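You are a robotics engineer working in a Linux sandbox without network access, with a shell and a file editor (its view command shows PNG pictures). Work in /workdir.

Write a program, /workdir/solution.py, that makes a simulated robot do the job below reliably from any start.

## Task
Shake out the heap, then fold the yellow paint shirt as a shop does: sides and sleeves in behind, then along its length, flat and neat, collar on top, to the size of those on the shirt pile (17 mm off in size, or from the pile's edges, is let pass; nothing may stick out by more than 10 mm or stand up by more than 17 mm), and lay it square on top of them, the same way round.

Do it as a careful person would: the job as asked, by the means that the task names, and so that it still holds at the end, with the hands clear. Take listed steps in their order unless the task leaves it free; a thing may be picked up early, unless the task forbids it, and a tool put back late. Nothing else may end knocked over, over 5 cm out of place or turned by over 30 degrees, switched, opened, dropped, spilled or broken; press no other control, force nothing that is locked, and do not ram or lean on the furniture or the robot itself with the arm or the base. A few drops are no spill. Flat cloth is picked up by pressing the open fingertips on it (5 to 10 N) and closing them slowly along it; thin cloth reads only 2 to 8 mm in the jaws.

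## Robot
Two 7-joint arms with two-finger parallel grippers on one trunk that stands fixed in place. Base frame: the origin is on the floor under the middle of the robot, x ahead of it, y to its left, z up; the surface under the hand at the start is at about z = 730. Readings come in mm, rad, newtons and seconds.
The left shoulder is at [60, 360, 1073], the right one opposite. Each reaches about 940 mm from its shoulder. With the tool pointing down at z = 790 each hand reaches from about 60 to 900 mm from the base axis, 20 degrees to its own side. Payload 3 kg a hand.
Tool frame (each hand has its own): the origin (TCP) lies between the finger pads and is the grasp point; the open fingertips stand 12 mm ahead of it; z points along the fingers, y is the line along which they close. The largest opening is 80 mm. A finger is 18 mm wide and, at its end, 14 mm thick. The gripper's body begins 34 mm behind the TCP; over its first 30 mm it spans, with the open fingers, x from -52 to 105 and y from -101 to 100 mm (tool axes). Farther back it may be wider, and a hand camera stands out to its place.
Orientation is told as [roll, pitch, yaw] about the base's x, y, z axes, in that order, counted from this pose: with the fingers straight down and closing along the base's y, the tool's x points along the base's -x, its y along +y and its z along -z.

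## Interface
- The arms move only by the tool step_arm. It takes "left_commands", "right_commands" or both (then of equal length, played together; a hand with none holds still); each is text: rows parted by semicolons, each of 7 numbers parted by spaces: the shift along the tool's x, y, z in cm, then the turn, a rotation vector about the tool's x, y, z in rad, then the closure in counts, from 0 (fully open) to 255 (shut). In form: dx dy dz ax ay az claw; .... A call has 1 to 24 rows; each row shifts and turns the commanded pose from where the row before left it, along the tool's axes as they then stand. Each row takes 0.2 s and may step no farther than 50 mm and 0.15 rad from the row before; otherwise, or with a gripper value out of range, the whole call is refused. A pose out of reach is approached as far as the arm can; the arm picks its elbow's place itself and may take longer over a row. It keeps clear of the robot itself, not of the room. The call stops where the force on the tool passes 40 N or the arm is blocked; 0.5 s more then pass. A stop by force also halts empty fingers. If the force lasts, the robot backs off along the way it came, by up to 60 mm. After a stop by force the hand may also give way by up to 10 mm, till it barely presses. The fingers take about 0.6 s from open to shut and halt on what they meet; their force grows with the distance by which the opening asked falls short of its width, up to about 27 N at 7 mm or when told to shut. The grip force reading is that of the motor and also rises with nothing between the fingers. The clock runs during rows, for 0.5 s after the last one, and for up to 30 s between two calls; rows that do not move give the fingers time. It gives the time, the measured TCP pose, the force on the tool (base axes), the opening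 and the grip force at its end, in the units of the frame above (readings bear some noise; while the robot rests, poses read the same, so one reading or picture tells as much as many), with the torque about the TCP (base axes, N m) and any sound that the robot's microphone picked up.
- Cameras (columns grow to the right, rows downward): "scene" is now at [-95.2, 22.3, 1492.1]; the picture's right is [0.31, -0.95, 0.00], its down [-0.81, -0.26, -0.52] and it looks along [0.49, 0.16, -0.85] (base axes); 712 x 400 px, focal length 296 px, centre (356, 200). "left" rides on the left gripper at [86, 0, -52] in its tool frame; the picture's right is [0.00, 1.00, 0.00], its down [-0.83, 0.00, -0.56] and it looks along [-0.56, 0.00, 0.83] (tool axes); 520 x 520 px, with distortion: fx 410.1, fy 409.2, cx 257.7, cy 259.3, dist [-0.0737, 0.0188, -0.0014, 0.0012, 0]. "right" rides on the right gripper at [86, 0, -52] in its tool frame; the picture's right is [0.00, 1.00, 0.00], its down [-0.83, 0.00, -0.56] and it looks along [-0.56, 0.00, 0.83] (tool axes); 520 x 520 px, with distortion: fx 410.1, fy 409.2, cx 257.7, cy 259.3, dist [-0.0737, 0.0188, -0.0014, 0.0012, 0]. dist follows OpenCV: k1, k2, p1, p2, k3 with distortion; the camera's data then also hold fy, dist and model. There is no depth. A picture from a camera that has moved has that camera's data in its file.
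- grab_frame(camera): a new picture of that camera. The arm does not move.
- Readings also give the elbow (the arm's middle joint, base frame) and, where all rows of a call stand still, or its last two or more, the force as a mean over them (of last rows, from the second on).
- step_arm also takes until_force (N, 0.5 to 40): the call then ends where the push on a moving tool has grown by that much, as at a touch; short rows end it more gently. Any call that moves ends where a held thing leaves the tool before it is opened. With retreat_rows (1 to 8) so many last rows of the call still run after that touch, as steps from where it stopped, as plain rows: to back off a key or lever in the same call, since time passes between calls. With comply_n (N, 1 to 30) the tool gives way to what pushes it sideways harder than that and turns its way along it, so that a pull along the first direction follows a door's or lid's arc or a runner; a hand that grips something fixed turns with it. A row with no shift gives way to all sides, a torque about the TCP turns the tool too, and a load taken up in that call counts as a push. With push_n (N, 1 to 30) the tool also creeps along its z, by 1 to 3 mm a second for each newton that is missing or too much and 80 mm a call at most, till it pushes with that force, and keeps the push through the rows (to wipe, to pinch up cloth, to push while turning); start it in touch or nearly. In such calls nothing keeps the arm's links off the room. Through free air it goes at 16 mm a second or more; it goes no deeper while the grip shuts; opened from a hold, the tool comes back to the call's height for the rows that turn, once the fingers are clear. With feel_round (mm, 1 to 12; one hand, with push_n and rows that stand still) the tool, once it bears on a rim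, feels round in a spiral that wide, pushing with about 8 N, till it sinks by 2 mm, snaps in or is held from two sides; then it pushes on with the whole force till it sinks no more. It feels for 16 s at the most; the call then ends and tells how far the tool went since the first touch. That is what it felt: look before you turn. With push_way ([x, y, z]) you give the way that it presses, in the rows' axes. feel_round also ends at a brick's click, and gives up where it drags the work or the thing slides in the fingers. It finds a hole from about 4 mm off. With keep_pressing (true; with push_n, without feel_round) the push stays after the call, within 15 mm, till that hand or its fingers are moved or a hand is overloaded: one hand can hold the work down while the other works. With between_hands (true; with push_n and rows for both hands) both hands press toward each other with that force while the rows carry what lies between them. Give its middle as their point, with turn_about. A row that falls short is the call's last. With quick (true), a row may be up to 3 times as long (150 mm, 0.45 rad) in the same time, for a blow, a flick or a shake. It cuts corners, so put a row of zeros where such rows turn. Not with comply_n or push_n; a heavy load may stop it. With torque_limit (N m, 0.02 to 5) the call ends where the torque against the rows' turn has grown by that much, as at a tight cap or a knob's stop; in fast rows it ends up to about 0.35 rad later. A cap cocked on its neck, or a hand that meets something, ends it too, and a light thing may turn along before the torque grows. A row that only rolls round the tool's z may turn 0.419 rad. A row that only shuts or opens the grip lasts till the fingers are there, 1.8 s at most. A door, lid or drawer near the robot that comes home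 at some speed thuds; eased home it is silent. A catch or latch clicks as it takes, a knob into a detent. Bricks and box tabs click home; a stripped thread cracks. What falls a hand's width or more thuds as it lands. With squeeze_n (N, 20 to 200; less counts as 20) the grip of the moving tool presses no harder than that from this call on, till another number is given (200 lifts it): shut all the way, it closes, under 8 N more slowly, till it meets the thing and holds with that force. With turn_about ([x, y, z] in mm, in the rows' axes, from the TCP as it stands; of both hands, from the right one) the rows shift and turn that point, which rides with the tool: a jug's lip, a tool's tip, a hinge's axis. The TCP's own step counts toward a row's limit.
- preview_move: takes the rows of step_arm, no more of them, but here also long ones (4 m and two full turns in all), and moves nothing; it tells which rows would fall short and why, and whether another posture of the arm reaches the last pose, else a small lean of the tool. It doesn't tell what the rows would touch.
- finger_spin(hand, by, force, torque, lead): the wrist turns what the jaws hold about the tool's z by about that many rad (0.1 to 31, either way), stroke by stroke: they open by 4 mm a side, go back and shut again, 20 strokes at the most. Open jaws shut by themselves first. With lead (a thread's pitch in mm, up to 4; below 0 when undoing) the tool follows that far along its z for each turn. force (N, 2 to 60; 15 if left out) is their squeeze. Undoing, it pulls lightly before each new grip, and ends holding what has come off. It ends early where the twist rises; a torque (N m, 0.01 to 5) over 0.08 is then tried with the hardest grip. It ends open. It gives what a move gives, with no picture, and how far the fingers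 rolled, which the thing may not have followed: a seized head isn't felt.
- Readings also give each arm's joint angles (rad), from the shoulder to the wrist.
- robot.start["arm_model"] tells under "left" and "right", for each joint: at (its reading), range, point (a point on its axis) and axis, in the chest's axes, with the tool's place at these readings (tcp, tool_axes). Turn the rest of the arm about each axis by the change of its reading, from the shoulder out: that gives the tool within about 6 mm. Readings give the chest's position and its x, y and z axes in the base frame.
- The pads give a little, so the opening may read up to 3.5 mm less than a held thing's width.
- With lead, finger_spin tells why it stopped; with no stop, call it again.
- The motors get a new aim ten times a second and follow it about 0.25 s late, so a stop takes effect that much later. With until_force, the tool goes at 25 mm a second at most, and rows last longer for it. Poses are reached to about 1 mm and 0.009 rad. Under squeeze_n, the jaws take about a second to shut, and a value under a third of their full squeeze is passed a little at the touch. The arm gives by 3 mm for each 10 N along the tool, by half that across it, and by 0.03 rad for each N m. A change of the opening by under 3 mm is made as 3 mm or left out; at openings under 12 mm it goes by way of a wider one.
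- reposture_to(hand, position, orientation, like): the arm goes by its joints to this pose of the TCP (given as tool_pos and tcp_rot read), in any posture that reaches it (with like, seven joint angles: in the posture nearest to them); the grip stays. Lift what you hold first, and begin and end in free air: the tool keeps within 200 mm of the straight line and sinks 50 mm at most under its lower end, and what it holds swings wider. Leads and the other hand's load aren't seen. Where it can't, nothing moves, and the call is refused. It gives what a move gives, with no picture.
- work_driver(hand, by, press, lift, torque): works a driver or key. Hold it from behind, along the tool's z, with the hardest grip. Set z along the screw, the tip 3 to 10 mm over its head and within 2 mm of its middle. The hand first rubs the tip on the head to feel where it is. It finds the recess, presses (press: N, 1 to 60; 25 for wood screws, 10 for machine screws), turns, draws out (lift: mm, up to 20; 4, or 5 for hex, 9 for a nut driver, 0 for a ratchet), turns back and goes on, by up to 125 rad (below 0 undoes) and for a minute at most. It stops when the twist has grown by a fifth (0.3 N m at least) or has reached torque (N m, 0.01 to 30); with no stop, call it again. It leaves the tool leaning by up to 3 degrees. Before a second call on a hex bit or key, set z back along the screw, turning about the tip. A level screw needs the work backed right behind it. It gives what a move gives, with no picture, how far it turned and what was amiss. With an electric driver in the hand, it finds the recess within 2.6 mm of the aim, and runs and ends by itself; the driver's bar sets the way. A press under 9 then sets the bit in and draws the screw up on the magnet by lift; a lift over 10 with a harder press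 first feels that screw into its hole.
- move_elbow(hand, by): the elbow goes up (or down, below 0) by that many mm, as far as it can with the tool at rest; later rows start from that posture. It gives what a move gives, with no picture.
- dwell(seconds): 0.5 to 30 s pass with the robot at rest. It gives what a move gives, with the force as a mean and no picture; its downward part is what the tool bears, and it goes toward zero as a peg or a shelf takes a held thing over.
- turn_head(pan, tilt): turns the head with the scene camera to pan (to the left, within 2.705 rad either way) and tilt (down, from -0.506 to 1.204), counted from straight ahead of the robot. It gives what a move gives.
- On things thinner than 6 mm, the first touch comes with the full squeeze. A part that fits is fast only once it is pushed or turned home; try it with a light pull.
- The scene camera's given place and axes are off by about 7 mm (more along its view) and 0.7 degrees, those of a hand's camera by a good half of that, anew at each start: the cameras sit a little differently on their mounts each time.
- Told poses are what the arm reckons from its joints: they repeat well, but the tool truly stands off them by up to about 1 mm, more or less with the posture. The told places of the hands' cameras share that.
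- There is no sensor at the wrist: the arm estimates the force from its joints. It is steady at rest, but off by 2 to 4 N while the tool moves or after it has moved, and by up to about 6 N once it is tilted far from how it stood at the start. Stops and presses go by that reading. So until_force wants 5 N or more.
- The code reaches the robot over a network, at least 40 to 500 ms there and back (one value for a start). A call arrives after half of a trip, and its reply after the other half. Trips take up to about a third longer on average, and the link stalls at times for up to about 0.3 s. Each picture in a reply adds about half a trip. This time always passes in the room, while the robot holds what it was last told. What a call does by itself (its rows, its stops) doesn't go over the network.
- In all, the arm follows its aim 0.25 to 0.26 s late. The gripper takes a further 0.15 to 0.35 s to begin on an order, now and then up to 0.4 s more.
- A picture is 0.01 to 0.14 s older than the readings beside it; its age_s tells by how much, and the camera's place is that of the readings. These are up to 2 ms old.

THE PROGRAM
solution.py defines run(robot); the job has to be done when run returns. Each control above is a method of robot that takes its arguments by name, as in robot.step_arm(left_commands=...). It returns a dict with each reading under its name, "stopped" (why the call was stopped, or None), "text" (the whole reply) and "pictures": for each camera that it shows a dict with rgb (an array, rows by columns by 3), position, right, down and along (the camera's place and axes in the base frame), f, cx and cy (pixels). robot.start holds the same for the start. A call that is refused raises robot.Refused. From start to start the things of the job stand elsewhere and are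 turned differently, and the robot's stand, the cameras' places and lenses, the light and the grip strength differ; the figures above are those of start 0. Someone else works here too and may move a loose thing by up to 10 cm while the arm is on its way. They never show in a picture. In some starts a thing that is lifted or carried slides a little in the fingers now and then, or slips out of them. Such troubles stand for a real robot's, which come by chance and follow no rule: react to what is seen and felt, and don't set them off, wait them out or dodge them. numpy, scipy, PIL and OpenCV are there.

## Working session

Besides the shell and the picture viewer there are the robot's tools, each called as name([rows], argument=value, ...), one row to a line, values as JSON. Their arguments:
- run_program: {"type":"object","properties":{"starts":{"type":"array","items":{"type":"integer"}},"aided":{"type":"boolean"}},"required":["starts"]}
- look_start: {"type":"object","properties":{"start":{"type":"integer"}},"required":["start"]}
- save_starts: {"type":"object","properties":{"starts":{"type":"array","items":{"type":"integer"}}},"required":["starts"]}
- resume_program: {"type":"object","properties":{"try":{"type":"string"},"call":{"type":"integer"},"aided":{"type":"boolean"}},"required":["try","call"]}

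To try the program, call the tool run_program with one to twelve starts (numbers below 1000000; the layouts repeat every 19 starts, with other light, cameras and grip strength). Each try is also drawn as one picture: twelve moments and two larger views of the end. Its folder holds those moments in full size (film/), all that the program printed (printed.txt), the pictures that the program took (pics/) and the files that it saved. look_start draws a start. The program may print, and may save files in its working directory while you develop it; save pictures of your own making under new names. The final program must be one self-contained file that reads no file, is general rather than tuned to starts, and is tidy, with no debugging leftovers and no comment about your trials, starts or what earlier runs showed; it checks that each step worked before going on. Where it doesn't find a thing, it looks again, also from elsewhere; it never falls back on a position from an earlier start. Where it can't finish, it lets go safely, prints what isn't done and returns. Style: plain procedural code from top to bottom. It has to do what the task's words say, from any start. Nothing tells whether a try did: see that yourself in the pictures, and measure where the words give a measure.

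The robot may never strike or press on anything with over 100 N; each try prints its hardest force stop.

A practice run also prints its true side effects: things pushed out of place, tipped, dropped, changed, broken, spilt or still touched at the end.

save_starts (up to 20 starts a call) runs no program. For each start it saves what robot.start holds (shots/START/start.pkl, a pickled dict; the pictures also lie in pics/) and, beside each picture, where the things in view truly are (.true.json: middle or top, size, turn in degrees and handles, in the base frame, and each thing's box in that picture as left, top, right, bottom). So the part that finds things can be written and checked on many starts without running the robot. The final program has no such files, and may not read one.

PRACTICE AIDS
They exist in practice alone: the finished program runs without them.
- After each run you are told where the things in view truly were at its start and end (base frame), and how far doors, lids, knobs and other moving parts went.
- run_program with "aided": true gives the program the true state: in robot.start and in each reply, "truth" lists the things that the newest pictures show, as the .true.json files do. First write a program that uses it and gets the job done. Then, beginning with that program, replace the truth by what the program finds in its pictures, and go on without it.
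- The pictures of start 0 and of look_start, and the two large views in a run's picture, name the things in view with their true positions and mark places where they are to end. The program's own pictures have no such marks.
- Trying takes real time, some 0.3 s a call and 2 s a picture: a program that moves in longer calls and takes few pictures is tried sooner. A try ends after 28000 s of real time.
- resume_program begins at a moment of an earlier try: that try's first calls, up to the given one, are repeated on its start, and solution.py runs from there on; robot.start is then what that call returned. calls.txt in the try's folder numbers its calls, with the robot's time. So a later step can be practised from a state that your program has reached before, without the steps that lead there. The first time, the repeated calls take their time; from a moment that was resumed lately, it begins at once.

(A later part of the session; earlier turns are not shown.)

```bash
cd /workdir && cat src/e_job.py
```

```text
# ---------------------------------------------------------------- handling cloth

def check_hold(hands):
    if any(now.reading[hand + '_width'] < 1.0 for hand in hands):
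        raise Setback('the fingers hold no cloth')


def check_unmoved(cloth, hand, point):
    """Compares the cloth round this point, seen from the hand above it, with the last look."""
    corner = np.round(point) - 50
    colours, seen = from_above(picture_from(hand), corner, (100, 100), cloth.level)
    before = cv2.getRectSubPix(cloth.patch * 255, (100, 100), tuple(corner - cloth.corner + 49.5)) > 127
    if seen.sum() > 2000 and np.mean((is_yellow(colours) != before)[seen]) > 0.3:
        raise Setback('the shirt has been moved')


def over(spots, height, opening, step=45):
    """The waypoint that puts the fingertips so high over {hand: (point, rotation)}."""
    return {'step': step, **{hand: (*tips_at(point, height, rotation), opening) for hand, (point, rotation) in spots.items()}}


def pinch(cloth, spots, opening, thickness=PLY, via=()):
    """Presses the open fingertips on the cloth at {hand: (point, rotation)} and closes them."""
    def pressing(heights):
        return {'step': 5, **{hand: (*tips_at(point, heights[hand], rotation), opening) for hand, (point, rotation) in spots.items()}}

    move(*via, over(spots, 110, opening))
    for hand, (point, _) in spots.items():
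        check_unmoved(cloth, hand, point)
    heights = dict.fromkeys(spots, thickness - PRESS)
    attempt(move, over(spots, thickness + 25, opening), over(spots, thickness + 8, opening, 18), pressing(heights))
    for _ in range(4):
        give = {hand: pose(hand)[0][2] - now.aim[hand][0][2] for hand in spots}
        wrong = [hand for hand in spots if give[hand] > PRESS + 1.5 or (give[hand] < PRESS - 1.5 and heights[hand] > -2)]
        if not wrong:
            break
        heights.update({hand: heights[hand] + give[hand] - PRESS for hand in wrong})
        move(pressing(heights))
    if not attempt(set_opening, spots, 0):      # a fingertip has caught on the table; the hands have given way since
        move(shifted(spots, [0, 0, 0.5]))
        set_opening(spots, 0)
    check_hold(spots)


def let_go(way, opening):
    """Lets the held edge fall flat and draws the hands off along this way and upward."""
    check_hold(HANDS)
    set_opening(HANDS, opening)
    move(shifted(HANDS, [*(25 * way), 15], step=15), shifted(HANDS, [*(25 * way), 80]))


def turn_over(ends):
    """Carries what the hands hold over an arc to {hand: pose}."""
    starts = {hand: now.aim[hand] for hand in ends}
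    longest = max(distance(starts[hand][0], ends[hand][0]) for hand in ends)
    paths = {hand: [] for hand in ends}
    for angle in np.linspace(0, np.pi, max(8, int(longest / 24)) + 1)[1:]:
        part = (1 - np.cos(angle)) / 2
        for hand, (goal, rotation) in ends.items():
            start = starts[hand][0]
            rise = (ARCH * distance(start[:2], goal[:2]) - (goal - start)[2]) / 2 * np.sin(angle)
            swing = Rotation.from_matrix(rotation @ starts[hand][1].T).as_rotvec()
            paths[hand].append((start + (goal - start) * part + [0, 0, rise], turn(swing * part) @ starts[hand][1], 0))
    play(paths)


def slide(strokes, via=()):
    """Sets the shut fingertips on the cloth and draws it over the table through a list of {hand: (point, rotation)}."""
    move(*via, over(strokes[0], 100, 0), over(strokes[0], 16, 0))
    attempt(move, *[over(spots, TOUCH, 0, 10) for spots in strokes])
    move(shifted(HANDS, [0, 0, 100]))


def apart(spots):
    """The waypoint from which hands that work one behind the other come in, each from its own side."""
    return {hand: (at_height((np.clip(point[0], 460, 720), now.lane + 125 * SIDE[hand]), 200), facing((1, 0)))
            for hand, (point, _) in spots.items()}


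# ---------------------------------------------------------------- shaking out

def share_out(points):
    """Gives each hand one of two points: the one on its side, or the far one to the arm that is nearer."""
    a, b = points
    far_side = np.clip((a[1] + b[1]) / 400, -0.5, 0.5)
    return dict(zip(HANDS, (a, b) if (a - b) @ [far_side, 1] > 0 else (b, a)))


def tip_spots(cloth):
    """Where to pinch the two tips of the cloth that lie farthest apart."""
    outline = cloth.outline[::2]
    gaps = distance(outline[:, None], outline)
    tips = share_out(outline[list(np.unravel_index(gaps.argmax(), gaps.shape))])
    cells = np.argwhere(cloth.patch)[::5, ::-1] + cloth.corner
    spots = {}
    for hand, side in SIDE.items():
        outward = unit(tips[hand] - cells[distance(cells, tips[hand]) < 45].mean(0))
        camera = unit(outward + side * unit(tips['left'] - tips['right']))
        point = tips[hand] - 34 * outward
        spots[hand] = point, facing(camera, reach_lean(hand, point, left_of(camera)))
    return spots


def hem_spots(cloth, hem):
    """Where to pinch the hem near its two ends."""
    ends = share_out(hem.ends)
    spots = {}
    for hand, side in SIDE.items():
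        camera = side * unit(ends['left'] - ends['right'])
        point = ends[hand] - 18 * camera
        near = cloth.outline[(np.abs((cloth.outline - point) @ camera) < 5) & (distance(cloth.outline, point) < 50)]
        if len(near):
            point = point + hem.inward * np.min((near - point) @ hem.inward)
        point = point + hem.inward * (LAY_BITE - LAY_OPENING / 2)
        spots[hand] = point, facing(camera, reach_lean(hand, point, left_of(camera)))
    return spots


def shake_and_lay():
    """Lifts what both hands hold, draws it taut, shakes it and lays it out away from the robot."""
    span = distance(now.aim['left'][0], now.aim['right'][0])
    move(shifted(HANDS, [15, 0, 80]), abreast(400, 470, max(span - 10, 150)))
    check_hold(HANDS)
    move({'step': 10, **abreast(400, 470, 470)}, until_force=6)
    check_hold(HANDS)
    span = distance(pose('left')[0], pose('right')[0]) - SLACK
    move(abreast(400, 470, span))
    play({hand: [(now.aim[hand][0] + stroke, now.aim[hand][1], 0) for stroke in SHAKE] for hand in HANDS}, quick=True)
    end = max(690, now.front + 425)
    spare = REACH - distance((end, abs(now.lane) - span / 2), SHOULDER['right'])
    lean = np.clip(spare / WRIST, 0, LAY_LEAN)
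    move(abreast(end - 435, 440, span), {'step': 35, **abreast(end - 35, 85, span, -0.8 * lean)},
         {'step': 20, **abreast(end, 60, span, -lean)})
    check_hold(HANDS)
    set_opening(HANDS, 40)
    off = min(25, 8 + 50 * lean)
    move({'step': 15, **abreast(end + off, 75, span, 0.005 * off - lean)}, abreast(end + off, 150, span))


def turn_round(cloth, angle):
    """Turns the spread shirt on the table by about this angle."""
    middle, goal = cloth.middle, np.array([now.front + 320, now.lane - 50])
    steps = int(abs(angle) / 1.2) + 1
    swing = 1.15 * angle / steps
    for _ in range(steps):
        strokes = []
        for part in np.linspace(0, 1, 7):
            across = turned((0, 1), (part - 0.5) * swing)
            strokes.append({hand: (middle + part * (goal - middle) + 105 * side * across, facing(side * across, -0.1 * side * across))
                            for hand, side in SIDE.items()})
        slide(strokes)
        middle = goal


def read_shirt():
    """Looks at the shirt; gives the look, its likeliest hem and its place, or None for those that don't show."""
    cloth = look()
    edges = straight_edges(cloth)
    if not edges or edges[0].score < -1.0:
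        return cloth, None, None
    shirt = fit_body(cloth, edges[0])
    flat = shirt.miss < FLAT[0] and shirt.worst < FLAT[1] and shirt.axis[0] < -0.97 and cloth.blots < BLOTS
    return cloth, edges[0], shirt if flat else None


def spread_out():
    """Shakes and lays the shirt until it lies flat on its front, collar toward the robot."""
    for _ in range(ROUNDS):
        cloth, hem, shirt = read_shirt()
        if shirt:
            return cloth, shirt
        if not hem:
            pinch(cloth, tip_spots(cloth), 50, thickness=3 * PLY)
            shake_and_lay()
            continue
        # Laid out by its hem, the shirt turns over if the hem lay nearest, and stays as it is otherwise.
        angle = angle_between(hem.inward, (1 if cloth.blots > BLOTS else -1, 0))
        if abs(angle) > 0.9:
            turn_round(cloth, angle)
        else:
            pinch(cloth, hem_spots(cloth, hem), LAY_OPENING, thickness=PLY if hem.stitch > 0.05 else 2 * PLY)
            shake_and_lay()
    raise Setback('the shirt does not lie flat')


def in_file(shirt, far_hand, points, leans=(0, 0)):
    """Spots for both hands on one side of the shirt, near the hem and near the sleeve, with the fingertips leaned outward.

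    The near hand ducks under the other arm as far as it reaches across.
    """
    outward, near_hand = SIDE[far_hand] * across_of(shirt), OTHER[far_hand]
    far_lean = reach_lean(far_hand, points[0] - leans[0] * WRIST * outward, outward)
    duck = DUCK * np.clip((distance(points[1], SHOULDER[near_hand]) - 520) / 100, 0, 1)
    return {far_hand: (points[0], facing(-shirt.axis, far_lean + leans[0] * outward)),
            near_hand: (points[1], facing(-shirt.axis, -duck * shirt.axis + leans[1] * outward))}


def draw_out_sleeves(shirt):
    """Slides the shirt to the right and back, so that the table rolls out the sleeve that trails."""
    for hand, sleeve, middle_line in (('right', 135, now.lane - SHUFFLE), ('left', 185, now.lane + 5)):
        goal = SimpleNamespace(hem=np.array([max(HEM_X, now.front + 410), middle_line]), axis=np.array([-1.0, 0]))
        marks = np.array([70, 305]), SIDE[hand] * np.array([125, sleeve])
        strokes = [in_file(place, hand, to_table(place, *marks), (0.15, 0.15)) for place in (shirt, goal)]
        slide(strokes, via=[apart(strokes[0])])
        move(apart(strokes[1]))
        if hand == 'right':
            shirt = fit_body(look(), SimpleNamespace(middle=goal.hem, inward=goal.axis))
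    cloth, _, shirt = read_shirt()
    if not shirt:
        raise Setback('the shirt does not lie flat')
    return cloth, shirt


# ---------------------------------------------------------------- folding

def reach_across(cloth, shirt, along, side):
    """How far the cloth reaches to this side of the shirt's middle line, so far from the hem."""
    points = to_shirt(shirt, cloth.outline)
    near = side * points[np.abs(points[:, 0] - along) < 9, 1]
    if not np.any(near > 0):
        raise Setback('the shirt has shifted')
    return np.median(near[near > near.max() - 15])


def sleeve_tip(cloth, shirt, side):
    """How far from the hem the sleeve on this side reaches out farthest."""
    alongs = np.arange(290, 345, 5)
    return alongs[np.argmax([reach_across(cloth, shirt, along, side) for along in alongs])]


def fold_side(cloth, shirt, hand, creases):
    """Folds this hand's side and sleeve over the back, to lie so far from the middle line at the hem and at the sleeve."""
    side = SIDE[hand]
    alongs = np.array([CORNER_STATION, sleeve_tip(cloth, shirt, side)])
    held = np.array([reach_across(cloth, shirt, along, side) for along in alongs]) - SIDE_BITE
    flaps = held - creases
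    # Closing, the fingers draw the whole shirt outward by half of their opening.
    starts = to_table(shirt, alongs, side * (held + SIDE_OPENING / 2))
    ends = to_table(shirt, alongs, side * (creases - flaps + SIDE_OPENING / 2 + SIDE_LOSS))
    spots = in_file(shirt, hand, starts)
    pinch(cloth, spots, SIDE_OPENING, via=[apart(spots)])
    turn_over({name: tips_at(point, height, rotation)
               for (name, (point, rotation)), height in zip(in_file(shirt, hand, ends, SIDE_LEAN).items(), SIDE_HEIGHTS)})
    let_go(-side * across_of(shirt), 34)
    move(apart(spots))


def fold_sides(cloth, shirt, width):
    """Folds both sides in, the hem end a little narrower; gives the last look and the strip's rectangle."""
    widths = np.array([width - TAPER, width])
    fold_side(cloth, shirt, 'left', widths / 2)
    cloth = look(2 * PLY)
    folded = np.array([reach_across(cloth, shirt, along, 1) for along in (CORNER_STATION, 320)])
    left_over = folded[0] + reach_across(cloth, shirt, CORNER_STATION, -1) - HEM_CORNER[1]
    if abs(left_over - widths[0] / 2) > SIDE_MISS or abs(np.diff(folded - widths / 2)) > 2 * SIDE_MISS:
        raise Setback('the first side did not fold in straight')
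    fold_side(cloth, shirt, 'right', widths - folded)
    cloth = look(2 * PLY)
    strip = box_round(cloth.outline, shirt.axis)
    if abs(strip.width - width) > SIDE_MISS:
        raise Setback('the sides did not fold in to the width of the pile')
    return cloth, strip


def fold_length(cloth, strip, length):
    """Folds the hem up over the back; gives the last look and the packet's rectangle."""
    collar, across = strip.middle + strip.axis * strip.length / 2, across_of(strip)
    spots, ends = {}, {}
    for hand, side in SIDE.items():
        line = collar + side * HEM_SPAN / 2 * across
        near = cloth.outline[np.abs((cloth.outline - line) @ across) < 8]
        held = np.max((line - near) @ strip.axis) - HEM_BITE
        start = line - (held + HEM_OPENING / 2) * strip.axis
        inward = np.clip((distance(start, SHOULDER[hand]) - 700) / 250, 0.12, 0.34)
        spots[hand] = start, facing(side * across, -side * inward * across)
        end = line - (2 * length - held + HEM_OPENING / 2 + HEM_LOSS) * strip.axis
        ends[hand] = tips_at(end, HEM_HEIGHT, facing(side * across, -HEM_LEAN * strip.axis))
    pinch(cloth, spots, HEM_OPENING, thickness=2 * PLY)
    turn_over(ends)
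    let_go(strip.axis, 40)
    cloth = look(3 * PLY)
    packet = box_round(cloth.outline, strip.axis)
    if abs(packet.length - length) > LENGTH_MISS or abs(packet.width - strip.width) > SIDE_MISS:
        raise Setback('the shirt did not fold to the length of the pile')
    return cloth, packet


# ---------------------------------------------------------------- moving the pile

def along_arc(pile, run, bend):
    """The pile after it has slid so far to its left (to its right below 0), turning by so much for each mm."""
    swing = abs(run) * bend
    chord = run * np.sinc(swing / 2 / np.pi) * turned(left_of(pile.axis), swing / 2)
    return SimpleNamespace(**{**vars(pile), 'middle': pile.middle + chord, 'axis': turned(pile.axis, swing)})


def push_point(pile, run, bend, gap=0.0):
    """Where the fingertips bear on the pile's side to drive it along such an arc."""
    ahead = np.sign(run) * left_of(pile.axis)
    return pile.middle - ahead * (pile.width / 2 + PUSHER + gap) - bend * GYRATION ** 2 * left_of(ahead)


def plan_route(pile, side, misses):
    """Two arcs (run, bend) toward this side that keep the pushing hand within reach and the misses of the end small."""
    def arcs(x):
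        return [(side * x[0], x[1] / 1e4), (side * x[2], x[3] / 1e4)]

    def cost(x):
        place, strain = pile, []
        for run, bend in arcs(x):
            for _ in range(3):
                strain.append(distance(push_point(place, run, bend), SHOULDER['right']) - REACH - 25)
                place = along_arc(place, run / 3, bend)
        return [*misses(place), *np.maximum(strain, 0) / 5, *(x / [500, 100, 500, 100])]

    fits = [least_squares(cost, [run, bend, run, -bend], bounds=([1, -70] * 2, [400, 70] * 2))
            for run in (100, 200) for bend in (-45, -15, 15, 45)]
    return arcs(min(fits, key=lambda fit: fit.cost).x)


def push_pile(pile, arcs):
    """Pushes the pile along the arcs with the right hand's open fingertips, low against the bottom shirt."""
    tilt = PUSH_TILT if arcs[0][0] < 0 else 0.0     # on the way back the hand leans clear of the shirt on top

    def overreach(place, run, bend):
        wrist = push_point(place, run, bend) + tilt * WRIST * left_of(place.axis)
        return np.clip((distance(wrist, SHOULDER['right']) - REACH) / WRIST, 0, 0.25)

    def behind(place, run, bend, gap=0.0, rise=0.0, step=8):
        lean, rightward = overreach(place, run, bend), -left_of(place.axis)
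        rotation = facing(rightward, lean * place.axis + tilt * rightward)
        return {'step': step, 'right': (*tips_at(push_point(place, run, bend, gap), 4 + 35 * lean + rise, rotation), opening)}

    opening = 80 if overreach(pile, *arcs[0]) < 0.08 else 56
    move(behind(pile, *arcs[0], 20, 130, 45), behind(pile, *arcs[0], 20, 25, 45))
    for run, bend in arcs:
        places = [along_arc(pile, part * run, bend) for part in np.linspace(0, 1, int(abs(run) / 15) + 2)]
        move(behind(pile, run, bend, 14, step=15))
        for _ in range(3):
            if attempt(move, *[behind(place, run, bend) for place in places]):
                break
            places = places[np.argmin([distance(push_point(place, run, bend), pose('right')[0][:2]) for place in places]):]
        pile = places[-1]
        move(behind(pile, run, bend, 14, step=15))
    move(behind(pile, *arcs[-1], 22, 130, 45))
    return pile


def berth_misses(pile, packet):
    """How badly a place suits the pile: both hands must reach all over it, and it must leave the packet free."""
    across = left_of(pile.axis)
    extent = sum(np.abs(box.axis) * box.length + np.abs(left_of(box.axis)) * box.width for box in (pile, packet)) / 2
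    gaps = (pile.middle - packet.middle) * [1, -1] - extent
    overs = [distance(pile.middle + 128 * pile.axis + 65 * across, SHOULDER['left']) - 870,
             465 - distance(pile.middle - 82 * pile.axis - 65 * across, SHOULDER['right']),
             distance(pile.middle + 195 * across, SHOULDER['right']) - 795,
             np.min([55, 22] - gaps)]
    return [*np.maximum(overs, 0) / 8, pile.axis[1] / 0.2]


def park_left():
    unwind('left', at_height((500, 260), 400), facing((0, 1)))


def fetch_pile(pile, packet):
    """Slides the pile to where both hands reach it, and measures it there."""
    park_left()
    now.pile = push_pile(pile, plan_route(pile, 1, lambda place: berth_misses(place, packet)))
    pile = read_pile(pile_pictures(now.pile.middle), now.pile.middle)
    if not pile or distance(pile.middle, now.pile.middle) > 50 or pile.axis @ now.pile.axis < 0.9:
        raise Setback('the pile did not follow the push')
    now.pile = pile
    return pile


def return_pile(home):
    """Slides the pile back to where it stood."""
    hands_up()
    park_left()
    now.pile = push_pile(now.pile, plan_route(now.pile, -1, lambda place: [
        *(place.middle - home.middle) / 4, angle_between(place.axis, home.axis) / 0.05]))


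# ---------------------------------------------------------------- stacking

def side_by_side(point, axis, lean):
    """Spots for both hands on the packet's fold, whose middle is at this point."""
    across = left_of(axis)
    return {hand: (point + side * END_SPAN / 2 * across, facing(side * across, lean * axis - side * END_INWARD[hand] * across))
            for hand, side in SIDE.items()}


def pick_up(cloth, packet, clearance):
    """Takes the packet by its fold and lifts it until it hangs."""
    axis, hang = -packet.axis, packet.length - END_BITE
    fold = packet.middle + axis * (packet.length / 2 - END_BITE + END_OPENING / 2)
    pinch(cloth, side_by_side(fold, axis, 0), END_OPENING, thickness=4 * PLY)
    move(*[over(side_by_side(fold - axis * hang * (1 - np.cos(angle)), axis, 0.2 * angle), 10 + hang * np.sin(angle), 0)
           for angle in np.linspace(0, 1.3, 11)[1:]],
         over(side_by_side(fold - axis * hang * 0.8, axis, 0.3), hang + clearance + 45, 0, 25))
    check_hold(HANDS)


def lay_on(pile, length):
    """Lays the hanging packet on the pile, collar end first, so that its front comes on top."""
    hang, top = length + 12 - END_BITE, pile.height + PILE_LOFT
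    end = pile.middle - pile.axis * (pile.length / 2 - END_REST)
    start = end + pile.axis * (hang + OVER)
    lean = np.clip((distance(start + END_SPAN / 2 * left_of(pile.axis), SHOULDER['left']) - 820) / 130, END_LEAN, 0.9)
    move(over(side_by_side(start, pile.axis, lean), top + hang + 35, 0, 30))
    check_hold(HANDS)
    move(over(side_by_side(start, pile.axis, lean), top + hang + 8, 0, 15),
         over(side_by_side(end + 25 * pile.axis, pile.axis, END_LEAN), top + END_CLEAR + 18, 0, 20),
         over(side_by_side(end, pile.axis, END_LEAN), top + END_CLEAR, 0, 12))
    check_hold(HANDS)
    set_opening(HANDS, END_SLIT)
    move(shifted(HANDS, [*(-END_SWEEP * pile.axis), 0], step=12),
         over(side_by_side(end - (END_SWEEP + 10) * pile.axis, pile.axis, -0.1), top + 110, END_SLIT))


def inspect(pile):
    """How far the shirt's four edges stand out over the pile's: collar, fold, left, right."""
    cloth = map_cloth(pile_pictures(pile.middle), pile.middle, TABLE + pile.height + PILE_LOFT + 10, (440, 440))
    if not cloth:
        raise Setback('the shirt does not lie on the pile')
    points = (cloth.outline - pile.middle) @ np.column_stack([pile.axis, left_of(pile.axis)])
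    return np.column_stack([points.max(0), -points.min(0)]).ravel() - np.repeat([pile.length, pile.width], 2) / 2


def run(robot):
    now.robot, now.reading, now.mount, now.lane = robot, robot.start, {}, -40.0
    now.aim = {hand: pose(hand) for hand in HANDS}
    now.opening = dict.fromkeys(HANDS, 80)
    calibrate()
    cloth = look()
    pile = measure_pile()
    survey(cloth, pile)
    cloth, shirt = spread_out()
    cloth, shirt = draw_out_sleeves(shirt)
    cloth, strip = fold_sides(cloth, shirt, pile.width - NARROW)
    cloth, packet = fold_length(cloth, strip, pile.length - SHORT)
    home = measure_pile()
    pile = fetch_pile(home, packet)
    hands_up()
    pick_up(cloth, packet, pile.height)
    lay_on(pile, packet.length)
    park_left()
    inspect(pile)
    return_pile(home)
    inspect(now.pile)
```

```bash
cd /workdir && cat src/c_see.py src/d_look.py
```

```text
# ---------------------------------------------------------------- pictures

def on_plane(picture, pixels, z):
    """Where the rays through these pixels meet the level plane at z."""
    lens = np.array([[picture['f'], 0, picture['cx']], [0, picture.get('fy', picture['f']), picture['cy']], [0, 0, 1]])
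    flat = cv2.undistortPoints(np.asarray(pixels, float).reshape(-1, 1, 2), lens,
                               np.array(picture.get('dist', np.zeros(5)), float))[:, 0]
    rays = flat[:, :1] * picture['right'] + flat[:, 1:] * picture['down'] + picture['along']
    return (picture['position'] + rays * ((z - picture['position'][2]) / rays[:, 2:]))[:, :2]


def project(picture, points):
    """Pixels of points; those that the lens can't show get a pixel outside the picture."""
    local = (points - picture['position']) @ np.column_stack([picture['right'], picture['down'], picture['along']])
    depth = np.maximum(local[..., 2], 1e-3)
    x, y = local[..., 0] / depth, local[..., 1] / depth
    k1, k2, p1, p2, k3 = picture.get('dist', np.zeros(5))
    r2 = x * x + y * y
    radial = 1 + r2 * (k1 + r2 * (k2 + r2 * k3))
    column = (x * radial + 2 * p1 * x * y + p2 * (r2 + 2 * x * x)) * picture['f'] + picture['cx']
    row = (y * radial + p1 * (r2 + 2 * y * y) + 2 * p2 * x * y) * picture.get('fy', picture['f']) + picture['cy']
    return np.where((r2 < 3)[..., None], np.stack([column, row], -1), -9).astype(np.float32)


def balanced(picture):
    """The picture's colours as fractions of the bare table's."""
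    rgb = cv2.GaussianBlur(picture['rgb'].astype(np.float32), (0, 0), 0.7)
    sample = rgb[::4, ::4].reshape(-1, 3)
    pale = sample[np.ptp(sample, axis=1) < 0.35 * sample.max(1)]
    if len(pale) < 200:
        pale = sample
    return rgb / np.median(pale[pale[:, 2] >= np.median(pale[:, 2])], axis=0)


def clear_of_fingers(picture):
    """Mask of the pixels that the camera's own fingers don't cover."""
    clear = np.ones(picture['rgb'].shape[:2], np.uint8)
    if 'opening' in picture:
        half = picture['opening'] / 2
        for side in (1, -1):
            finger = np.array([(x, side * (half + y), z) for x, y, z in (
                (13, -4, 16), (13, 19, 16), (-13, -4, 16), (-13, 19, 16),
                (15, -4, -20), (15, 32, -20), (-15, -4, -20), (-15, 32, -20))])
            pixels = project(picture, picture['tool'][0] + finger @ picture['tool'][1].T)
            cv2.fillConvexPoly(clear, cv2.convexHull(pixels.astype(np.int32)), 0)
    return clear


def from_above(picture, corner, size, z):
    """The plane at z as a map of 1 mm cells (column x, row y, from corner), and which cells were seen."""
    x, y = np.meshgrid(np.linspace(-2, size[0] + 1, size[0] // 4 + 2), np.linspace(-2, size[1] + 1, size[1] // 4 + 2))
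    pixels = project(picture, np.dstack([x + corner[0], y + corner[1], np.full_like(x, z)]))
    column, row = np.meshgrid((np.arange(size[0]) + 2) / (x[0, 1] + 2), (np.arange(size[1]) + 2) / (y[1, 0] + 2))
    pixels = cv2.remap(pixels, column.astype(np.float32), row.astype(np.float32), cv2.INTER_LINEAR)
    seen = cv2.remap(clear_of_fingers(picture), pixels, None, cv2.INTER_NEAREST)
    seen = cv2.erode(seen, np.ones((9, 9), np.uint8)) > 0
    return cv2.remap(balanced(picture), pixels, None, cv2.INTER_LINEAR), seen


def is_yellow(colours):
    red, green, blue = np.moveaxis(colours, -1, 0)
    return (blue < 0.56 * red) & (green > 0.6 * red) & (green < 1.05 * red) & (red > 0.15)


def disc(diameter):
    return cv2.getStructuringElement(cv2.MORPH_ELLIPSE, (diameter, diameter))


def largest_patch(mask, clean=5):
    """The mask's largest patch, filled, and its outline; (zeros, None) if there is none."""
    mask = cv2.morphologyEx(mask.astype(np.uint8), cv2.MORPH_CLOSE, disc(clean))
    mask = cv2.morphologyEx(mask, cv2.MORPH_OPEN, disc(clean))
    outlines = cv2.findContours(mask, cv2.RETR_EXTERNAL, cv2.CHAIN_APPROX_NONE)[0]
    patch = np.zeros_like(mask)
    if not outlines:
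        return patch, None
    outline = max(outlines, key=cv2.contourArea)
    cv2.drawContours(patch, [outline], 0, 1, -1)
    return patch, outline[:, 0].astype(float)


def evenly(line, spacing=2.0):
    """A closed line, sampled at even steps."""
    line = np.vstack([line, line[:1]])
    run = np.concatenate([[0], np.cumsum(distance(line[1:], line[:-1]))])
    steps = np.arange(0, run[-1], spacing)
    return np.column_stack([np.interp(steps, run, line[:, 0]), np.interp(steps, run, line[:, 1])])


def map_cloth(pictures, middle, z, size=(760, 840)):
    """The yellow cloth's footprint: what all of the pictures agree on. None if there is no such cloth."""
    corner = np.round(np.subtract(middle, np.divide(size, 2)))
    maps = [from_above(picture, corner, size, z) for picture in pictures]
    seen = np.any([shown for _, shown in maps], axis=0)
    yellow = seen & np.all([is_yellow(colours) | ~shown for colours, shown in maps], axis=0)
    patch, outline = largest_patch(yellow)
    if patch.sum() < 5000:
        return None
    blots = cv2.morphologyEx(cv2.erode(patch, disc(13)) & ~yellow, cv2.MORPH_OPEN, disc(5))
    cut_off = np.sum((cv2.dilate(patch, disc(7)) > 0) & ~seen)
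    outline = evenly(cv2.approxPolyDP(outline.astype(np.float32), 1.0, True)[:, 0] + corner)
    return SimpleNamespace(corner=corner, level=z, maps=maps, seen=seen, patch=patch, outline=outline, whole=cut_off < 60,
                           area=int(patch.sum()), blots=int(blots.sum()),
                           middle=np.argwhere(patch).mean(0)[::-1] + corner)


# ---------------------------------------------------------------- reading the shirt

def outline_corners(outline):
    """Indices of the outline's outward corners."""
    before, after = outline - np.roll(outline, 16, 0), np.roll(outline, -16, 0) - outline
    bend = np.arctan2(before[:, 0] * after[:, 1] - before[:, 1] * after[:, 0], (before * after).sum(1))
    bend *= np.sign(bend.sum())
    nearby = np.max([np.roll(bend, k) for k in range(-15, 16)], axis=0)
    return np.flatnonzero((bend > 0.7) & (bend == nearby))


def stitch_depth(cloth, edge, inward):
    """How clearly a dark line runs along inside this stretch of the outline, as a hem's stitching does."""
    points = (edge[:, None] + np.arange(3, 27)[:, None] * inward - cloth.corner).astype(np.float32)
    best = 0.0
    for colours, shown in cloth.maps:
        valid = cv2.remap(shown.astype(np.uint8), points, None, cv2.INTER_NEAREST).all(1)
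        shade = np.log(cv2.remap(colours[..., 0], points, None, cv2.INTER_LINEAR)[valid] + 0.01)
        dips = np.minimum(shade[:, :-8], shade[:, 8:]) - shade[:, 4:-4]
        pieces = [dips[k:k + 15].mean(0).max() for k in range(0, len(dips) - 14, 15)]
        if len(pieces) >= 3:
            best = max(best, np.median(pieces))
    return best


def straight_edges(cloth):
    """Stretches of the outline that could be the hem, the likeliest first."""
    outline, edges = cloth.outline, []
    corners = outline_corners(outline)
    for first in corners:
        for last in corners:
            edge = np.roll(outline, -first, 0)[:(last - first) % len(outline) + 1]
            length = distance(edge[0], edge[-1])
            if not 1.4 * HEM_CORNER[1] < length < 2.2 * HEM_CORNER[1] or 2 * len(edge) > 1.25 * length:
                continue
            along, middle = unit(edge[-1] - edge[0]), (edge[0] + edge[-1]) / 2
            inward = left_of(along) * np.sign(left_of(along) @ (cloth.middle - middle))
            bulge = np.abs((edge - middle) @ inward).max()
            sides = unit(outline[first - 30] - edge[0]), unit(outline[(last + 30) % len(outline)] - edge[-1])
            skew = sum(np.arccos(np.clip(side @ inward, -1, 1)) for side in sides)
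            stitch = stitch_depth(cloth, edge[8:-8], inward)
            score = min(stitch, 0.06) / 0.03 - bulge / 25 - skew - abs(length - 2 * HEM_CORNER[1]) / 60
            edges.append(SimpleNamespace(ends=edge[[0, -1]], middle=middle, inward=inward, stitch=stitch, score=score))
    return sorted(edges, key=lambda edge: -edge.score)


def across_of(shirt):
    """The way across a shirt; it is the robot's left where the collar points at the robot."""
    return -left_of(shirt.axis)


def to_table(shirt, along, across):
    """The point that lies so far from the shirt's hem and so far across from its middle line."""
    return shirt.hem + np.multiply.outer(along, shirt.axis) + np.multiply.outer(across, across_of(shirt))


def to_shirt(shirt, points):
    return (points - shirt.hem) @ np.column_stack([shirt.axis, across_of(shirt)])


def fit_body(cloth, edge):
    """Lays the body's pattern on the outline, starting from this edge as the hem."""
    stretches = ((0, 0), HEM_CORNER), (HEM_CORNER, np.subtract(ARMPIT, (35, 0))), (SHOULDER_SEAM, COLLAR_TIP)
    half = np.vstack([np.linspace(a, b, int(distance(a, b) / 10)) for a, b in stretches])
    pattern = np.vstack([half, half * [1, -1]])
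    tree = cKDTree(cloth.outline)

    def placed(x):
        return SimpleNamespace(hem=x[:2], axis=np.array([np.cos(x[2] / 300), np.sin(x[2] / 300)]))

    def misses(x):
        return tree.query(to_table(placed(x), *pattern.T))[0]

    first = [*edge.middle, 300 * np.arctan2(edge.inward[1], edge.inward[0])]
    fit = least_squares(misses, first, loss='soft_l1', f_scale=4, diff_step=None, x_scale=10, max_nfev=40)
    shirt = placed(fit.x)
    shirt.miss, shirt.worst = np.mean(fit.fun), np.percentile(fit.fun, 95)
    return shirt


# ---------------------------------------------------------------- looking

def remounted(picture, offset):
    """The picture with its camera shifted and turned on its mount (turns in 1/500 rad)."""
    axes = np.column_stack([picture['right'], picture['down'], picture['along']])
    right, down, along = (axes @ turn(offset[3:] / 500)).T
    return {**picture, 'position': picture['position'] + axes @ offset[:3], 'right': right, 'down': down, 'along': along}


def picture_from(camera, reply=None):
    picture = (reply or call('grab_frame', camera=camera))['pictures'][camera]
    if camera in HANDS:
        picture = {**picture, 'tool': pose(camera), 'opening': now.reading[camera + '_width']}
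    return remounted(picture, now.mount.get(camera, np.zeros(6)))


def paint_spots(picture):
    """Pixels of the small dark spots on the bare table."""
    rgb = picture['rgb']
    ground = cv2.medianBlur(rgb, 31).astype(np.float32) + 4
    dark = (1 - (cv2.GaussianBlur(rgb.astype(np.float32), (0, 0), 1.0) + 4) / ground).max(2)
    grey = ground.mean(2)
    bare = (grey > 0.55 * np.percentile(grey, 70)) & (np.ptp(ground, axis=2) < 0.3 * grey)
    bare = cv2.erode(bare.astype(np.uint8), np.ones((25, 25), np.uint8), borderValue=0)
    count, labels, boxes, middles = cv2.connectedComponentsWithStats((dark > 0.13).astype(np.uint8))
    spots = []
    for label in range(1, count):
        x, y, wide, high, area = boxes[label]
        if 4 <= area <= 300 and max(wide, high) < 2.5 * min(wide, high) and bare[int(middles[label, 1]), int(middles[label, 0])]:
            weight = np.where(labels[y:y + high, x:x + wide] == label, dark[y:y + high, x:x + wide] - 0.1, 0)
            spots.append([x + np.average(np.arange(wide), weights=weight.sum(0)),
                          y + np.average(np.arange(high), weights=weight.sum(1))])
    return np.array(spots)


def calibrate():
    """Finds how the hand cameras sit on their mounts, from the table's spots seen in several poses."""
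    shots = [(hand, picture_from(hand, now.robot.start)) for hand in HANDS]
    for height, span, heading, lean in ((320, 420, 2.97, 0.0), (190, 400, 1.57, 0.1), (270, 330, 0.57, 0.2)):
        cameras = {hand: np.array([np.cos(heading), side * np.sin(heading)]) for hand, side in SIDE.items()}
        move({hand: (at_height((620, side * span / 2 - 50), height), facing(cameras[hand], lean * cameras[hand]))
              for hand, side in SIDE.items()})
        shots += [(hand, picture_from(hand)) for hand in HANDS]
    shots = [(HANDS.index(hand), picture, paint_spots(picture)) for hand, picture in shots]
    shots = [shot for shot in shots if len(shot[2])]

    def spots_on_table(x):
        return [on_plane(remounted(picture, x[6 * k:6 * k + 6]), spots, TABLE + x[12]) for k, picture, spots in shots]

    def misses(x):
        spots = spots_on_table(x)
        return np.concatenate([(spots[i][a] - spots[j][b]).ravel() for i, j, a, b in pairs] + [x[:12] / 4, x[12:]])

    offsets = np.zeros(13)
    for gate in (18, 8, 3):
        found, pairs = spots_on_table(offsets), []
        for i in range(len(found)):
            for j in range(i):
                gaps = distance(found[i][:, None], found[j])
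                a, b = np.arange(len(gaps)), gaps.argmin(1)
                same = (gaps[a, b] < gate) & (gaps.argmin(0)[b] == a)
                pairs.append((i, j, a[same], b[same]))
        offsets = least_squares(misses, offsets, loss='soft_l1', f_scale=gate / 6).x
    now.mount = {'left': offsets[:6], 'right': offsets[6:12]}


def hands_up(x=560.0, y=0.0):
    """Raises both hands over the work lane and shuts them."""
    goals = abreast(x, 420, 400, inward=-0.25)
    for hand in sorted(HANDS, key=lambda hand: SIDE[hand] * (now.aim[hand][0][1] - now.lane)):
        unwind(hand, goals[hand][0] + [0, y, 0], goals[hand][1])
    if any(now.opening.values()):
        set_opening(HANDS, 0)


def look(height=PLY):
    """The shirt's footprint, whose rim is about so high, seen from above with both hand cameras."""
    others = [(430, 0), (620, 0), (480, -170), (480, 60), (620, -170)]
    x, y = 560, 0
    for _ in range(7):
        hands_up(x, y)
        cloth = map_cloth([picture_from(hand) for hand in HANDS], (x, now.lane + y), TABLE + height)
        if cloth and cloth.whole:
            return cloth
        if cloth and distance(cloth.middle, (x, now.lane + y)) > 40:
            x, y = np.clip(cloth.middle - [0, now.lane], (400, -200), (620, 60))
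        elif others:
            x, y = others.pop(0)
    raise Setback('the yellow shirt is not in sight')


def survey(cloth, pile):
    """Finds the table's front edge, and a work lane that leaves room beside the pile and what stands on the left."""
    shade = np.max([np.where(shown, colours.min(2), 0) for colours, shown in cloth.maps], axis=0)
    dark = cloth.seen & (shade < 0.6) & (cv2.dilate(cloth.patch, disc(61)) == 0)
    off_table = np.flatnonzero(dark.sum(0) > 0.6 * cloth.seen.sum(0) + 10)
    off_table = off_table[off_table + cloth.corner[0] < cloth.middle[0]]
    edge = off_table.max() if len(off_table) else 0
    now.front = cloth.corner[0] + edge
    things = cv2.morphologyEx(dark[:, edge + 25:].astype(np.uint8), cv2.MORPH_OPEN, disc(11))
    ys = np.flatnonzero(things.sum(1) > 15) + cloth.corner[1]
    pile_edge = pile.middle[1] + np.abs(pile.axis[::-1]) @ (pile.length, pile.width) / 2
    now.lane = float(np.clip(min(ys[ys > 100].min(initial=400) - 270, max(pile_edge + 275, -50)), -70, 0))


def spot_pile():
    """Roughly where the pile is: a shirt-sized coloured patch, not yellow, amid bare table."""
    corner, size = np.array([200, -900]), (1000, 1500)
    for pan, tilt in ((-0.3, 0.85), (-0.7, 0.8), (0.1, 0.75), (-0.3, 1.05)):
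        call('turn_head', pan=pan, tilt=tilt)
        colours, seen = from_above(picture_from('scene'), corner, size, TABLE + 35)
        vivid = seen & (np.ptp(colours, axis=2) > 0.35 * colours.max(2)) & (colours.max(2) > 0.15) & ~is_yellow(colours)
        vivid = cv2.morphologyEx(vivid.astype(np.uint8), cv2.MORPH_OPEN, disc(15))
        count, labels, boxes, middles = cv2.connectedComponentsWithStats(vivid)
        for label in sorted(range(1, count), key=lambda label: -boxes[label, 4]):
            if 20000 < boxes[label, 4] < 90000:
                patch = (labels == label).astype(np.uint8)
                rim = cv2.dilate(patch, np.ones((101, 101))) > cv2.dilate(patch, np.ones((61, 61)))
                if np.mean(colours[rim].min(1) > 0.55) > 0.7:
                    return middles[label] + corner
    raise Setback('the shirt pile is not in sight')


def pile_pictures(middle):
    """Two pictures of this place from above, with the right hand's camera."""
    forward = np.clip((distance(middle, SHOULDER['right']) - 560) / 500, 0, 0.45)
    pictures = []
    for outward in np.interp(middle[1], (-420, -220), (0.35, 0.1)) + np.array([0, 0.45]):
        rotation = facing((0, -1), (forward, -outward))
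        camera = at_height(middle + [0, 45], 40) - 400 * rotation @ CAMERA_LOOKS
        move({'right': (camera - rotation @ CAMERA_AT, rotation, 0)})
        pictures.append(picture_from('right'))
    return pictures


def top_height(pictures, middle):
    """The height over the table at which the two pictures of this place agree best."""
    def agreement(height):
        details = []
        for picture in pictures:
            shade = np.log(from_above(picture, middle - 70, (140, 140), TABLE + height)[0] + 0.05)
            details.append(unit((shade - cv2.GaussianBlur(shade, (0, 0), 6)).ravel()))
        return details[0] @ details[1]

    rough = max(np.arange(10, 110, 5), key=agreement)
    return float(max(np.arange(rough - 4, rough + 5), key=agreement))


def box_round(outline, way):
    """The least rectangle round an outline; its axis is the side that points most nearly this way."""
    middle, sizes, degrees = cv2.minAreaRect(outline.astype(np.float32))
    side = np.array([np.cos(np.radians(degrees)), np.sin(np.radians(degrees))])
    choices = [(side, *sizes), (-side, *sizes), (left_of(side), *sizes[::-1]), (-left_of(side), *sizes[::-1])]
    axis, length, width = max(choices, key=lambda choice: choice[0] @ way if way is not None else choice[1])
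    return SimpleNamespace(middle=np.array(middle), axis=axis, length=length, width=width)


def read_pile(pictures, rough):
    """The top shirt's rectangle, with its axis toward the collar, and its height."""
    height = top_height(pictures, rough)
    corner = np.round(rough) - 220
    maps = [from_above(picture, corner, (440, 440), TABLE + height - 6) for picture in pictures]
    top = np.any([seen for _, seen in maps], axis=0)
    for colours, seen in maps:
        tint = colours / (colours.sum(2, keepdims=True) + 0.02)
        own = np.median(tint[170:270, 170:270], axis=(0, 1))
        top &= (distance(tint, own) < 0.5 * distance(own, 1 / 3)) | ~seen
    patch, outline = largest_patch(top, 7)
    if outline is None or not 20000 < patch.sum() < 80000:
        return None
    pile = box_round(outline + corner, None)
    pile.height = height
    # The collar's seams show as dark lines in the plain cloth.
    plain = cv2.erode(patch & top, disc(15)) > 0
    seams = np.mean([cv2.morphologyEx(cv2.GaussianBlur(np.log(colours.sum(2) + 0.05), (0, 0), 1), cv2.MORPH_BLACKHAT, disc(9))
                     for colours, _ in maps], axis=0)[plain]
    along = (np.argwhere(plain)[:, ::-1] + corner - pile.middle) @ pile.axis
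    ahead, behind = (np.mean(seams[way * along > 0.2 * pile.length] ** 2) for way in (1, -1))
    if behind > ahead:
        pile.axis = -pile.axis
    return pile if patch.sum() > 0.84 * pile.length * pile.width else None


def measure_pile():
    for _ in range(3):
        rough = spot_pile()
        pile = read_pile(pile_pictures(rough), rough)
        if pile:
            return pile
        hands_up()
    raise Setback('the shirt pile could not be measured')
```

```bash
cd /workdir && cat dev/mk.sh dev/snaps.py dev/v16.py dev/t4.py dev/v8.py; cat dev/logtail.py; cat dev/guard.py; ls dev runs
```

```text
#!/bin/bash
# usage: mk.sh files...  : development build
cd /workdir; cat src/[a-e]_*.py "$@" dev/guard.py > solution.py; python -m py_compile solution.py
_pinch, _let_go = pinch, let_go
def pinch(cloth, grips, *a, **k):
    _pinch(cloth, grips, *a, **k)
def truth_of(tag):
    for th in now.reading.get('truth', []):
        if 'shirt' in th['name']: dbg('STATE', tag, {k: v for k, v in th.items() if k not in ('box',)})
for _n in ('spread_out', 'draw_out_sleeves', 'fold_side', 'fold_sides', 'fold_length', 'fetch_pile', 'pick_up', 'lay_on', 'inspect', 'return_pile', 'plan_route', 'push_pile'):
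    def _w(name=_n, f=globals()[_n]):
        def wrapped(*a, **k):
            dbg('==', name, COUNT[0]); r = f(*a, **k)
            dbg('RES', name, r if name in ('inspect', 'plan_route') else brief(r[1:] if isinstance(r, tuple) else r)); truth_of(name); return r
        return wrapped
    globals()[_n] = _w()
SIDE_MISS, LENGTH_MISS, ROUNDS = 45, 45, 6
import sys
for f in ('src/a_head.py','src/b_move.py','src/c_see.py','src/d_look.py','src/e_job.py','dev/fake.py','dev/synth.py'): exec(open(f).read())
np.set_printoptions(precision=1,suppress=True,linewidth=250)
FR={15:360,3:310,8:310,13:310,16:310,1:260,6:260,18:260}
picture_from=lambda *a:None

def one(k,lane,verbose):
    global dbg
    r=begin(k,-40); r.verbose=verbose; marks=[]
    def dbg(*a):
        if a[0]=='==': marks.append((a[1],len(r.trace)))
        if verbose: print(*a)
    dbg('==','cal')
    for height, span, heading, lean in ((320, 420, 2.97, 0.0), (190, 400, 1.57, 0.1), (270, 330, 0.57, 0.2)):
        cameras = {hand: np.array([np.cos(heading), side * np.sin(heading)]) for hand, side in SIDE.items()}
        move({hand: (at_height((620, side * span / 2 - 50), height), facing(cameras[hand], lean * cameras[hand])) for hand, side in SIDE.items()})
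    hands_up(); now.lane=lane; dbg('==','pile'); pile_pictures(np.array(PILES[k][:2],float)); hands_up()
    route=dry_job(k,FR.get(k,210)-10)
    marks.append(('',len(r.trace))); out=''
    for (n,a),(_,b) in zip(marks,marks[1:]):
        T=r.trace[a:b] or [('',0,0,9,999)]; e=max(t[1] for t in T); ey=max([t[2] for t in T if t[0]=='left']+[0]); m=min(t[3] for t in T)
        g=min(t[4] for t in T); o=(f'G{g:.0f} ' if g<175 else '')+(f'ERR{e:.0f} ' if e>3 else '')+(f'EY{ey:.0f} ' if ey>400 else '')+(f'M{m:.2f}' if m<0.12 else '')
        if o: out+=f' {n}:'+o
    print(k,lane,f't{r.t:.0f}',out,route,flush=True)
if len(sys.argv)>1: one(int(sys.argv[1]),float(sys.argv[2]),True)
else:
    for k in range(int(__import__('os').environ['PAR']),19,2): one(k,{1:-30,11:-30}.get(k,-50),False)
SIDE_MISS, FLAT, ROUNDS = 999, (8, 24), 5
VAR = {2: dict(SIDE_SWEEP=0, HEM_SWEEP=0, END_SWEEP=0), 4: dict(ARCH=0.6), 5: dict(SIDE_OPENING=50, SIDE_BITE=36, HEM_OPENING=54, HEM_BITE=40),
       6: dict(STATIONS=(24, 350)), 7: dict(STATIONS=(45, 300)), 9: dict(CLEAR=-1), 10: dict(CLEAR=9), 11: dict(SIDE_SWEEP=20, HEM_SWEEP=20, END_SWEEP=20),
       12: dict(END_BITE=46, END_OPENING=70)}
_job = run
def run(robot):
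    k = layout(robot); dbg('LAYOUT', k, VAR.get(k)); globals().update(VAR.get(k, {}))
    _job(robot)


# ================================================================ development only
import time, pickle, traceback
T0 = time.time(); COUNT = [0, 0]
np.set_printoptions(precision=1, suppress=True, linewidth=220)
IDS = {608839: 0, 407568: 1, 534032: 2, 601611: 3, 640289: 4, 409057: 5, 490482: 6, 527770: 7, 612360: 8, 589675: 9, 581996: 10, 478564: 11, 581303: 12, 508332: 13, 583512: 14, 549209: 15, 620863: 16, 516627: 17, 650941: 18}
def layout(robot):
    key = robot.start['left_tool_pos'][0]+robot.start['right_tool_pos'][0]*1000
    return IDS[min(IDS, key=lambda k: abs(k-key))]
def dbg(*a):
    with open('log.txt', 'a') as f: print(*a, file=f)
def brief(o):
    if isinstance(o, SimpleNamespace): return {k: (np.round(np.asarray(v, float), 3 if k in ('axis', 'stitch', 'inward') else 1).tolist()) for k, v in vars(o).items() if np.isscalar(v) or (isinstance(v, np.ndarray) and v.size < 5)}
    if isinstance(o, (tuple, list)): return [brief(v) for v in o]
    return o
_call = call
def call(control, **a):
    r = _call(control, **a); COUNT[0] += 1; R = now.reading
    who = [f.name for f in traceback.extract_stack()[-9:-1] if f.name not in ('move', 'play', 'wrapped', 'run', 'call', '<module>', '<listcomp>')]
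    dbg(f"[{COUNT[0]}] t={R['time_s']} real={time.time()-T0:.0f} {control} {a.get('camera', '')} {'>'.join(who[-3:])}")
    if control != 'grab_frame':
        for h in HANDS:
            if control != 'step_arm' or h+'_commands' in a:
                dbg('    ', h[0], R[h+'_tool_pos'], 'aim', now.aim[h][0], 'F', R[h+'_force'], 'w', R[h+'_width'], 'q', np.round(R[h+'_joint angles'], 1), 'ey', R[h+'_elbow'][1])
    for l in r['text'].split('\n'):
        if not l.startswith(('taken', 'stops so', 'left_', 'right_', 'chest', 'head', 'time_s', 'left joints', 'right joints')) and 'so far: 0 N' not in l: dbg('     !', l[:300])
    for th in r.get('truth', []):
        if 'yellow' in th['name']: dbg('     T', *[f'{k}={np.array(v).astype(int).tolist() if k != "lies_open" else v}' for k, v in th.items() if k in ('top_z', 'own_corners', 'lies_open', 'neck')])
    return r
def keep(name, pics, *rest):
    COUNT[1] += 1
    pickle.dump((pics, now.reading.get('truth'), *rest), open(f'{COUNT[1]:02d}_{name}.pkl', 'wb')); dbg('KEEP', COUNT[1], name)
def traced(name):
    f = globals()[name]
    def wrapped(*a, **k):
        r = f(*a, **k)
        if name == 'map_cloth': keep('look', a[0], a[1], a[2])
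        if name == 'pile_pictures': keep('pile', r, a[0]); dbg('TRUTH', now.reading.get('truth')); return r
        dbg('RES', name, brief(r[:2]) if name == 'straight_edges' else brief(r)); return r
    globals()[name] = wrapped
for _n in ('map_cloth', 'pile_pictures', 'straight_edges', 'fit_body', 'box_round', 'read_pile', 'spot_pile', 'reach_across'): traced(_n)

_run = run
def run(robot):
    try: _run(robot)
    except Exception as e:
        dbg('CRASH', traceback.format_exc()); print('CRASH', repr(e)[:150])
dev:
cal0.py
cal1.py
dry.py
e1.py
e2.py
e3.py
e4.py
elb.py
fake.py
guard.py
ids.py
kin0.py
lib0.py
lib1.py
lib2.py
logtail.py
looks.py
mk.sh
mkres.py
mont.py
p1.py
pushx.py
res8.py
snaps.py
stage.py
synth.py
t.py
t4.py
v16.py
v8.py
vis0.py
x1.py
x2.py
x3.py
x4.py

runs:
002_start4
003_start1
003_start3
003_start4
003_start7
004_start1
004_start3
004_start4
004_start7
005_start0
005_start1
005_start10
005_start15
005_start16
005_start2
005_start3
005_start4
005_start5
005_start6
005_start8
005_start9
006_start0
006_start1
006_start11
006_start12
006_start15
006_start16
006_start17
006_start3
006_start5
006_start7
006_start8
006_start9
007_start0
007_start1
007_start11
007_start12
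007_start15
007_start16
007_start17
007_start3
007_start5
007_start7
007_start8
007_start9
008_start19
008_start20
008_start21
008_start23
008_start24
008_start25
008_start26
008_start28
008_start29
008_start30
008_start31
008_start34
009_start0
009_start10
009_start14
009_start18
009_start4
009_start6
010_start30
011_start18
012_start30
013_start30
014_start30
015_start0
015_start1
015_start11
015_start12
015_start15
015_start16
015_start17
015_start2
015_start3
015_start6
015_start8
015_start9
016_start38
016_start39
016_start40
016_start41
016_start42
016_start44
016_start46
016_start47
016_start49
016_start50
016_start53
016_start55
017_start38
017_start39
017_start40
017_start41
017_start42
017_start44
017_start46
017_start47
017_start49
017_start50
017_start53
017_start55
018_start0
018_start1
018_start10
018_start11
018_start13
018_start14
018_start18
018_start4
018_start5
018_start7
```

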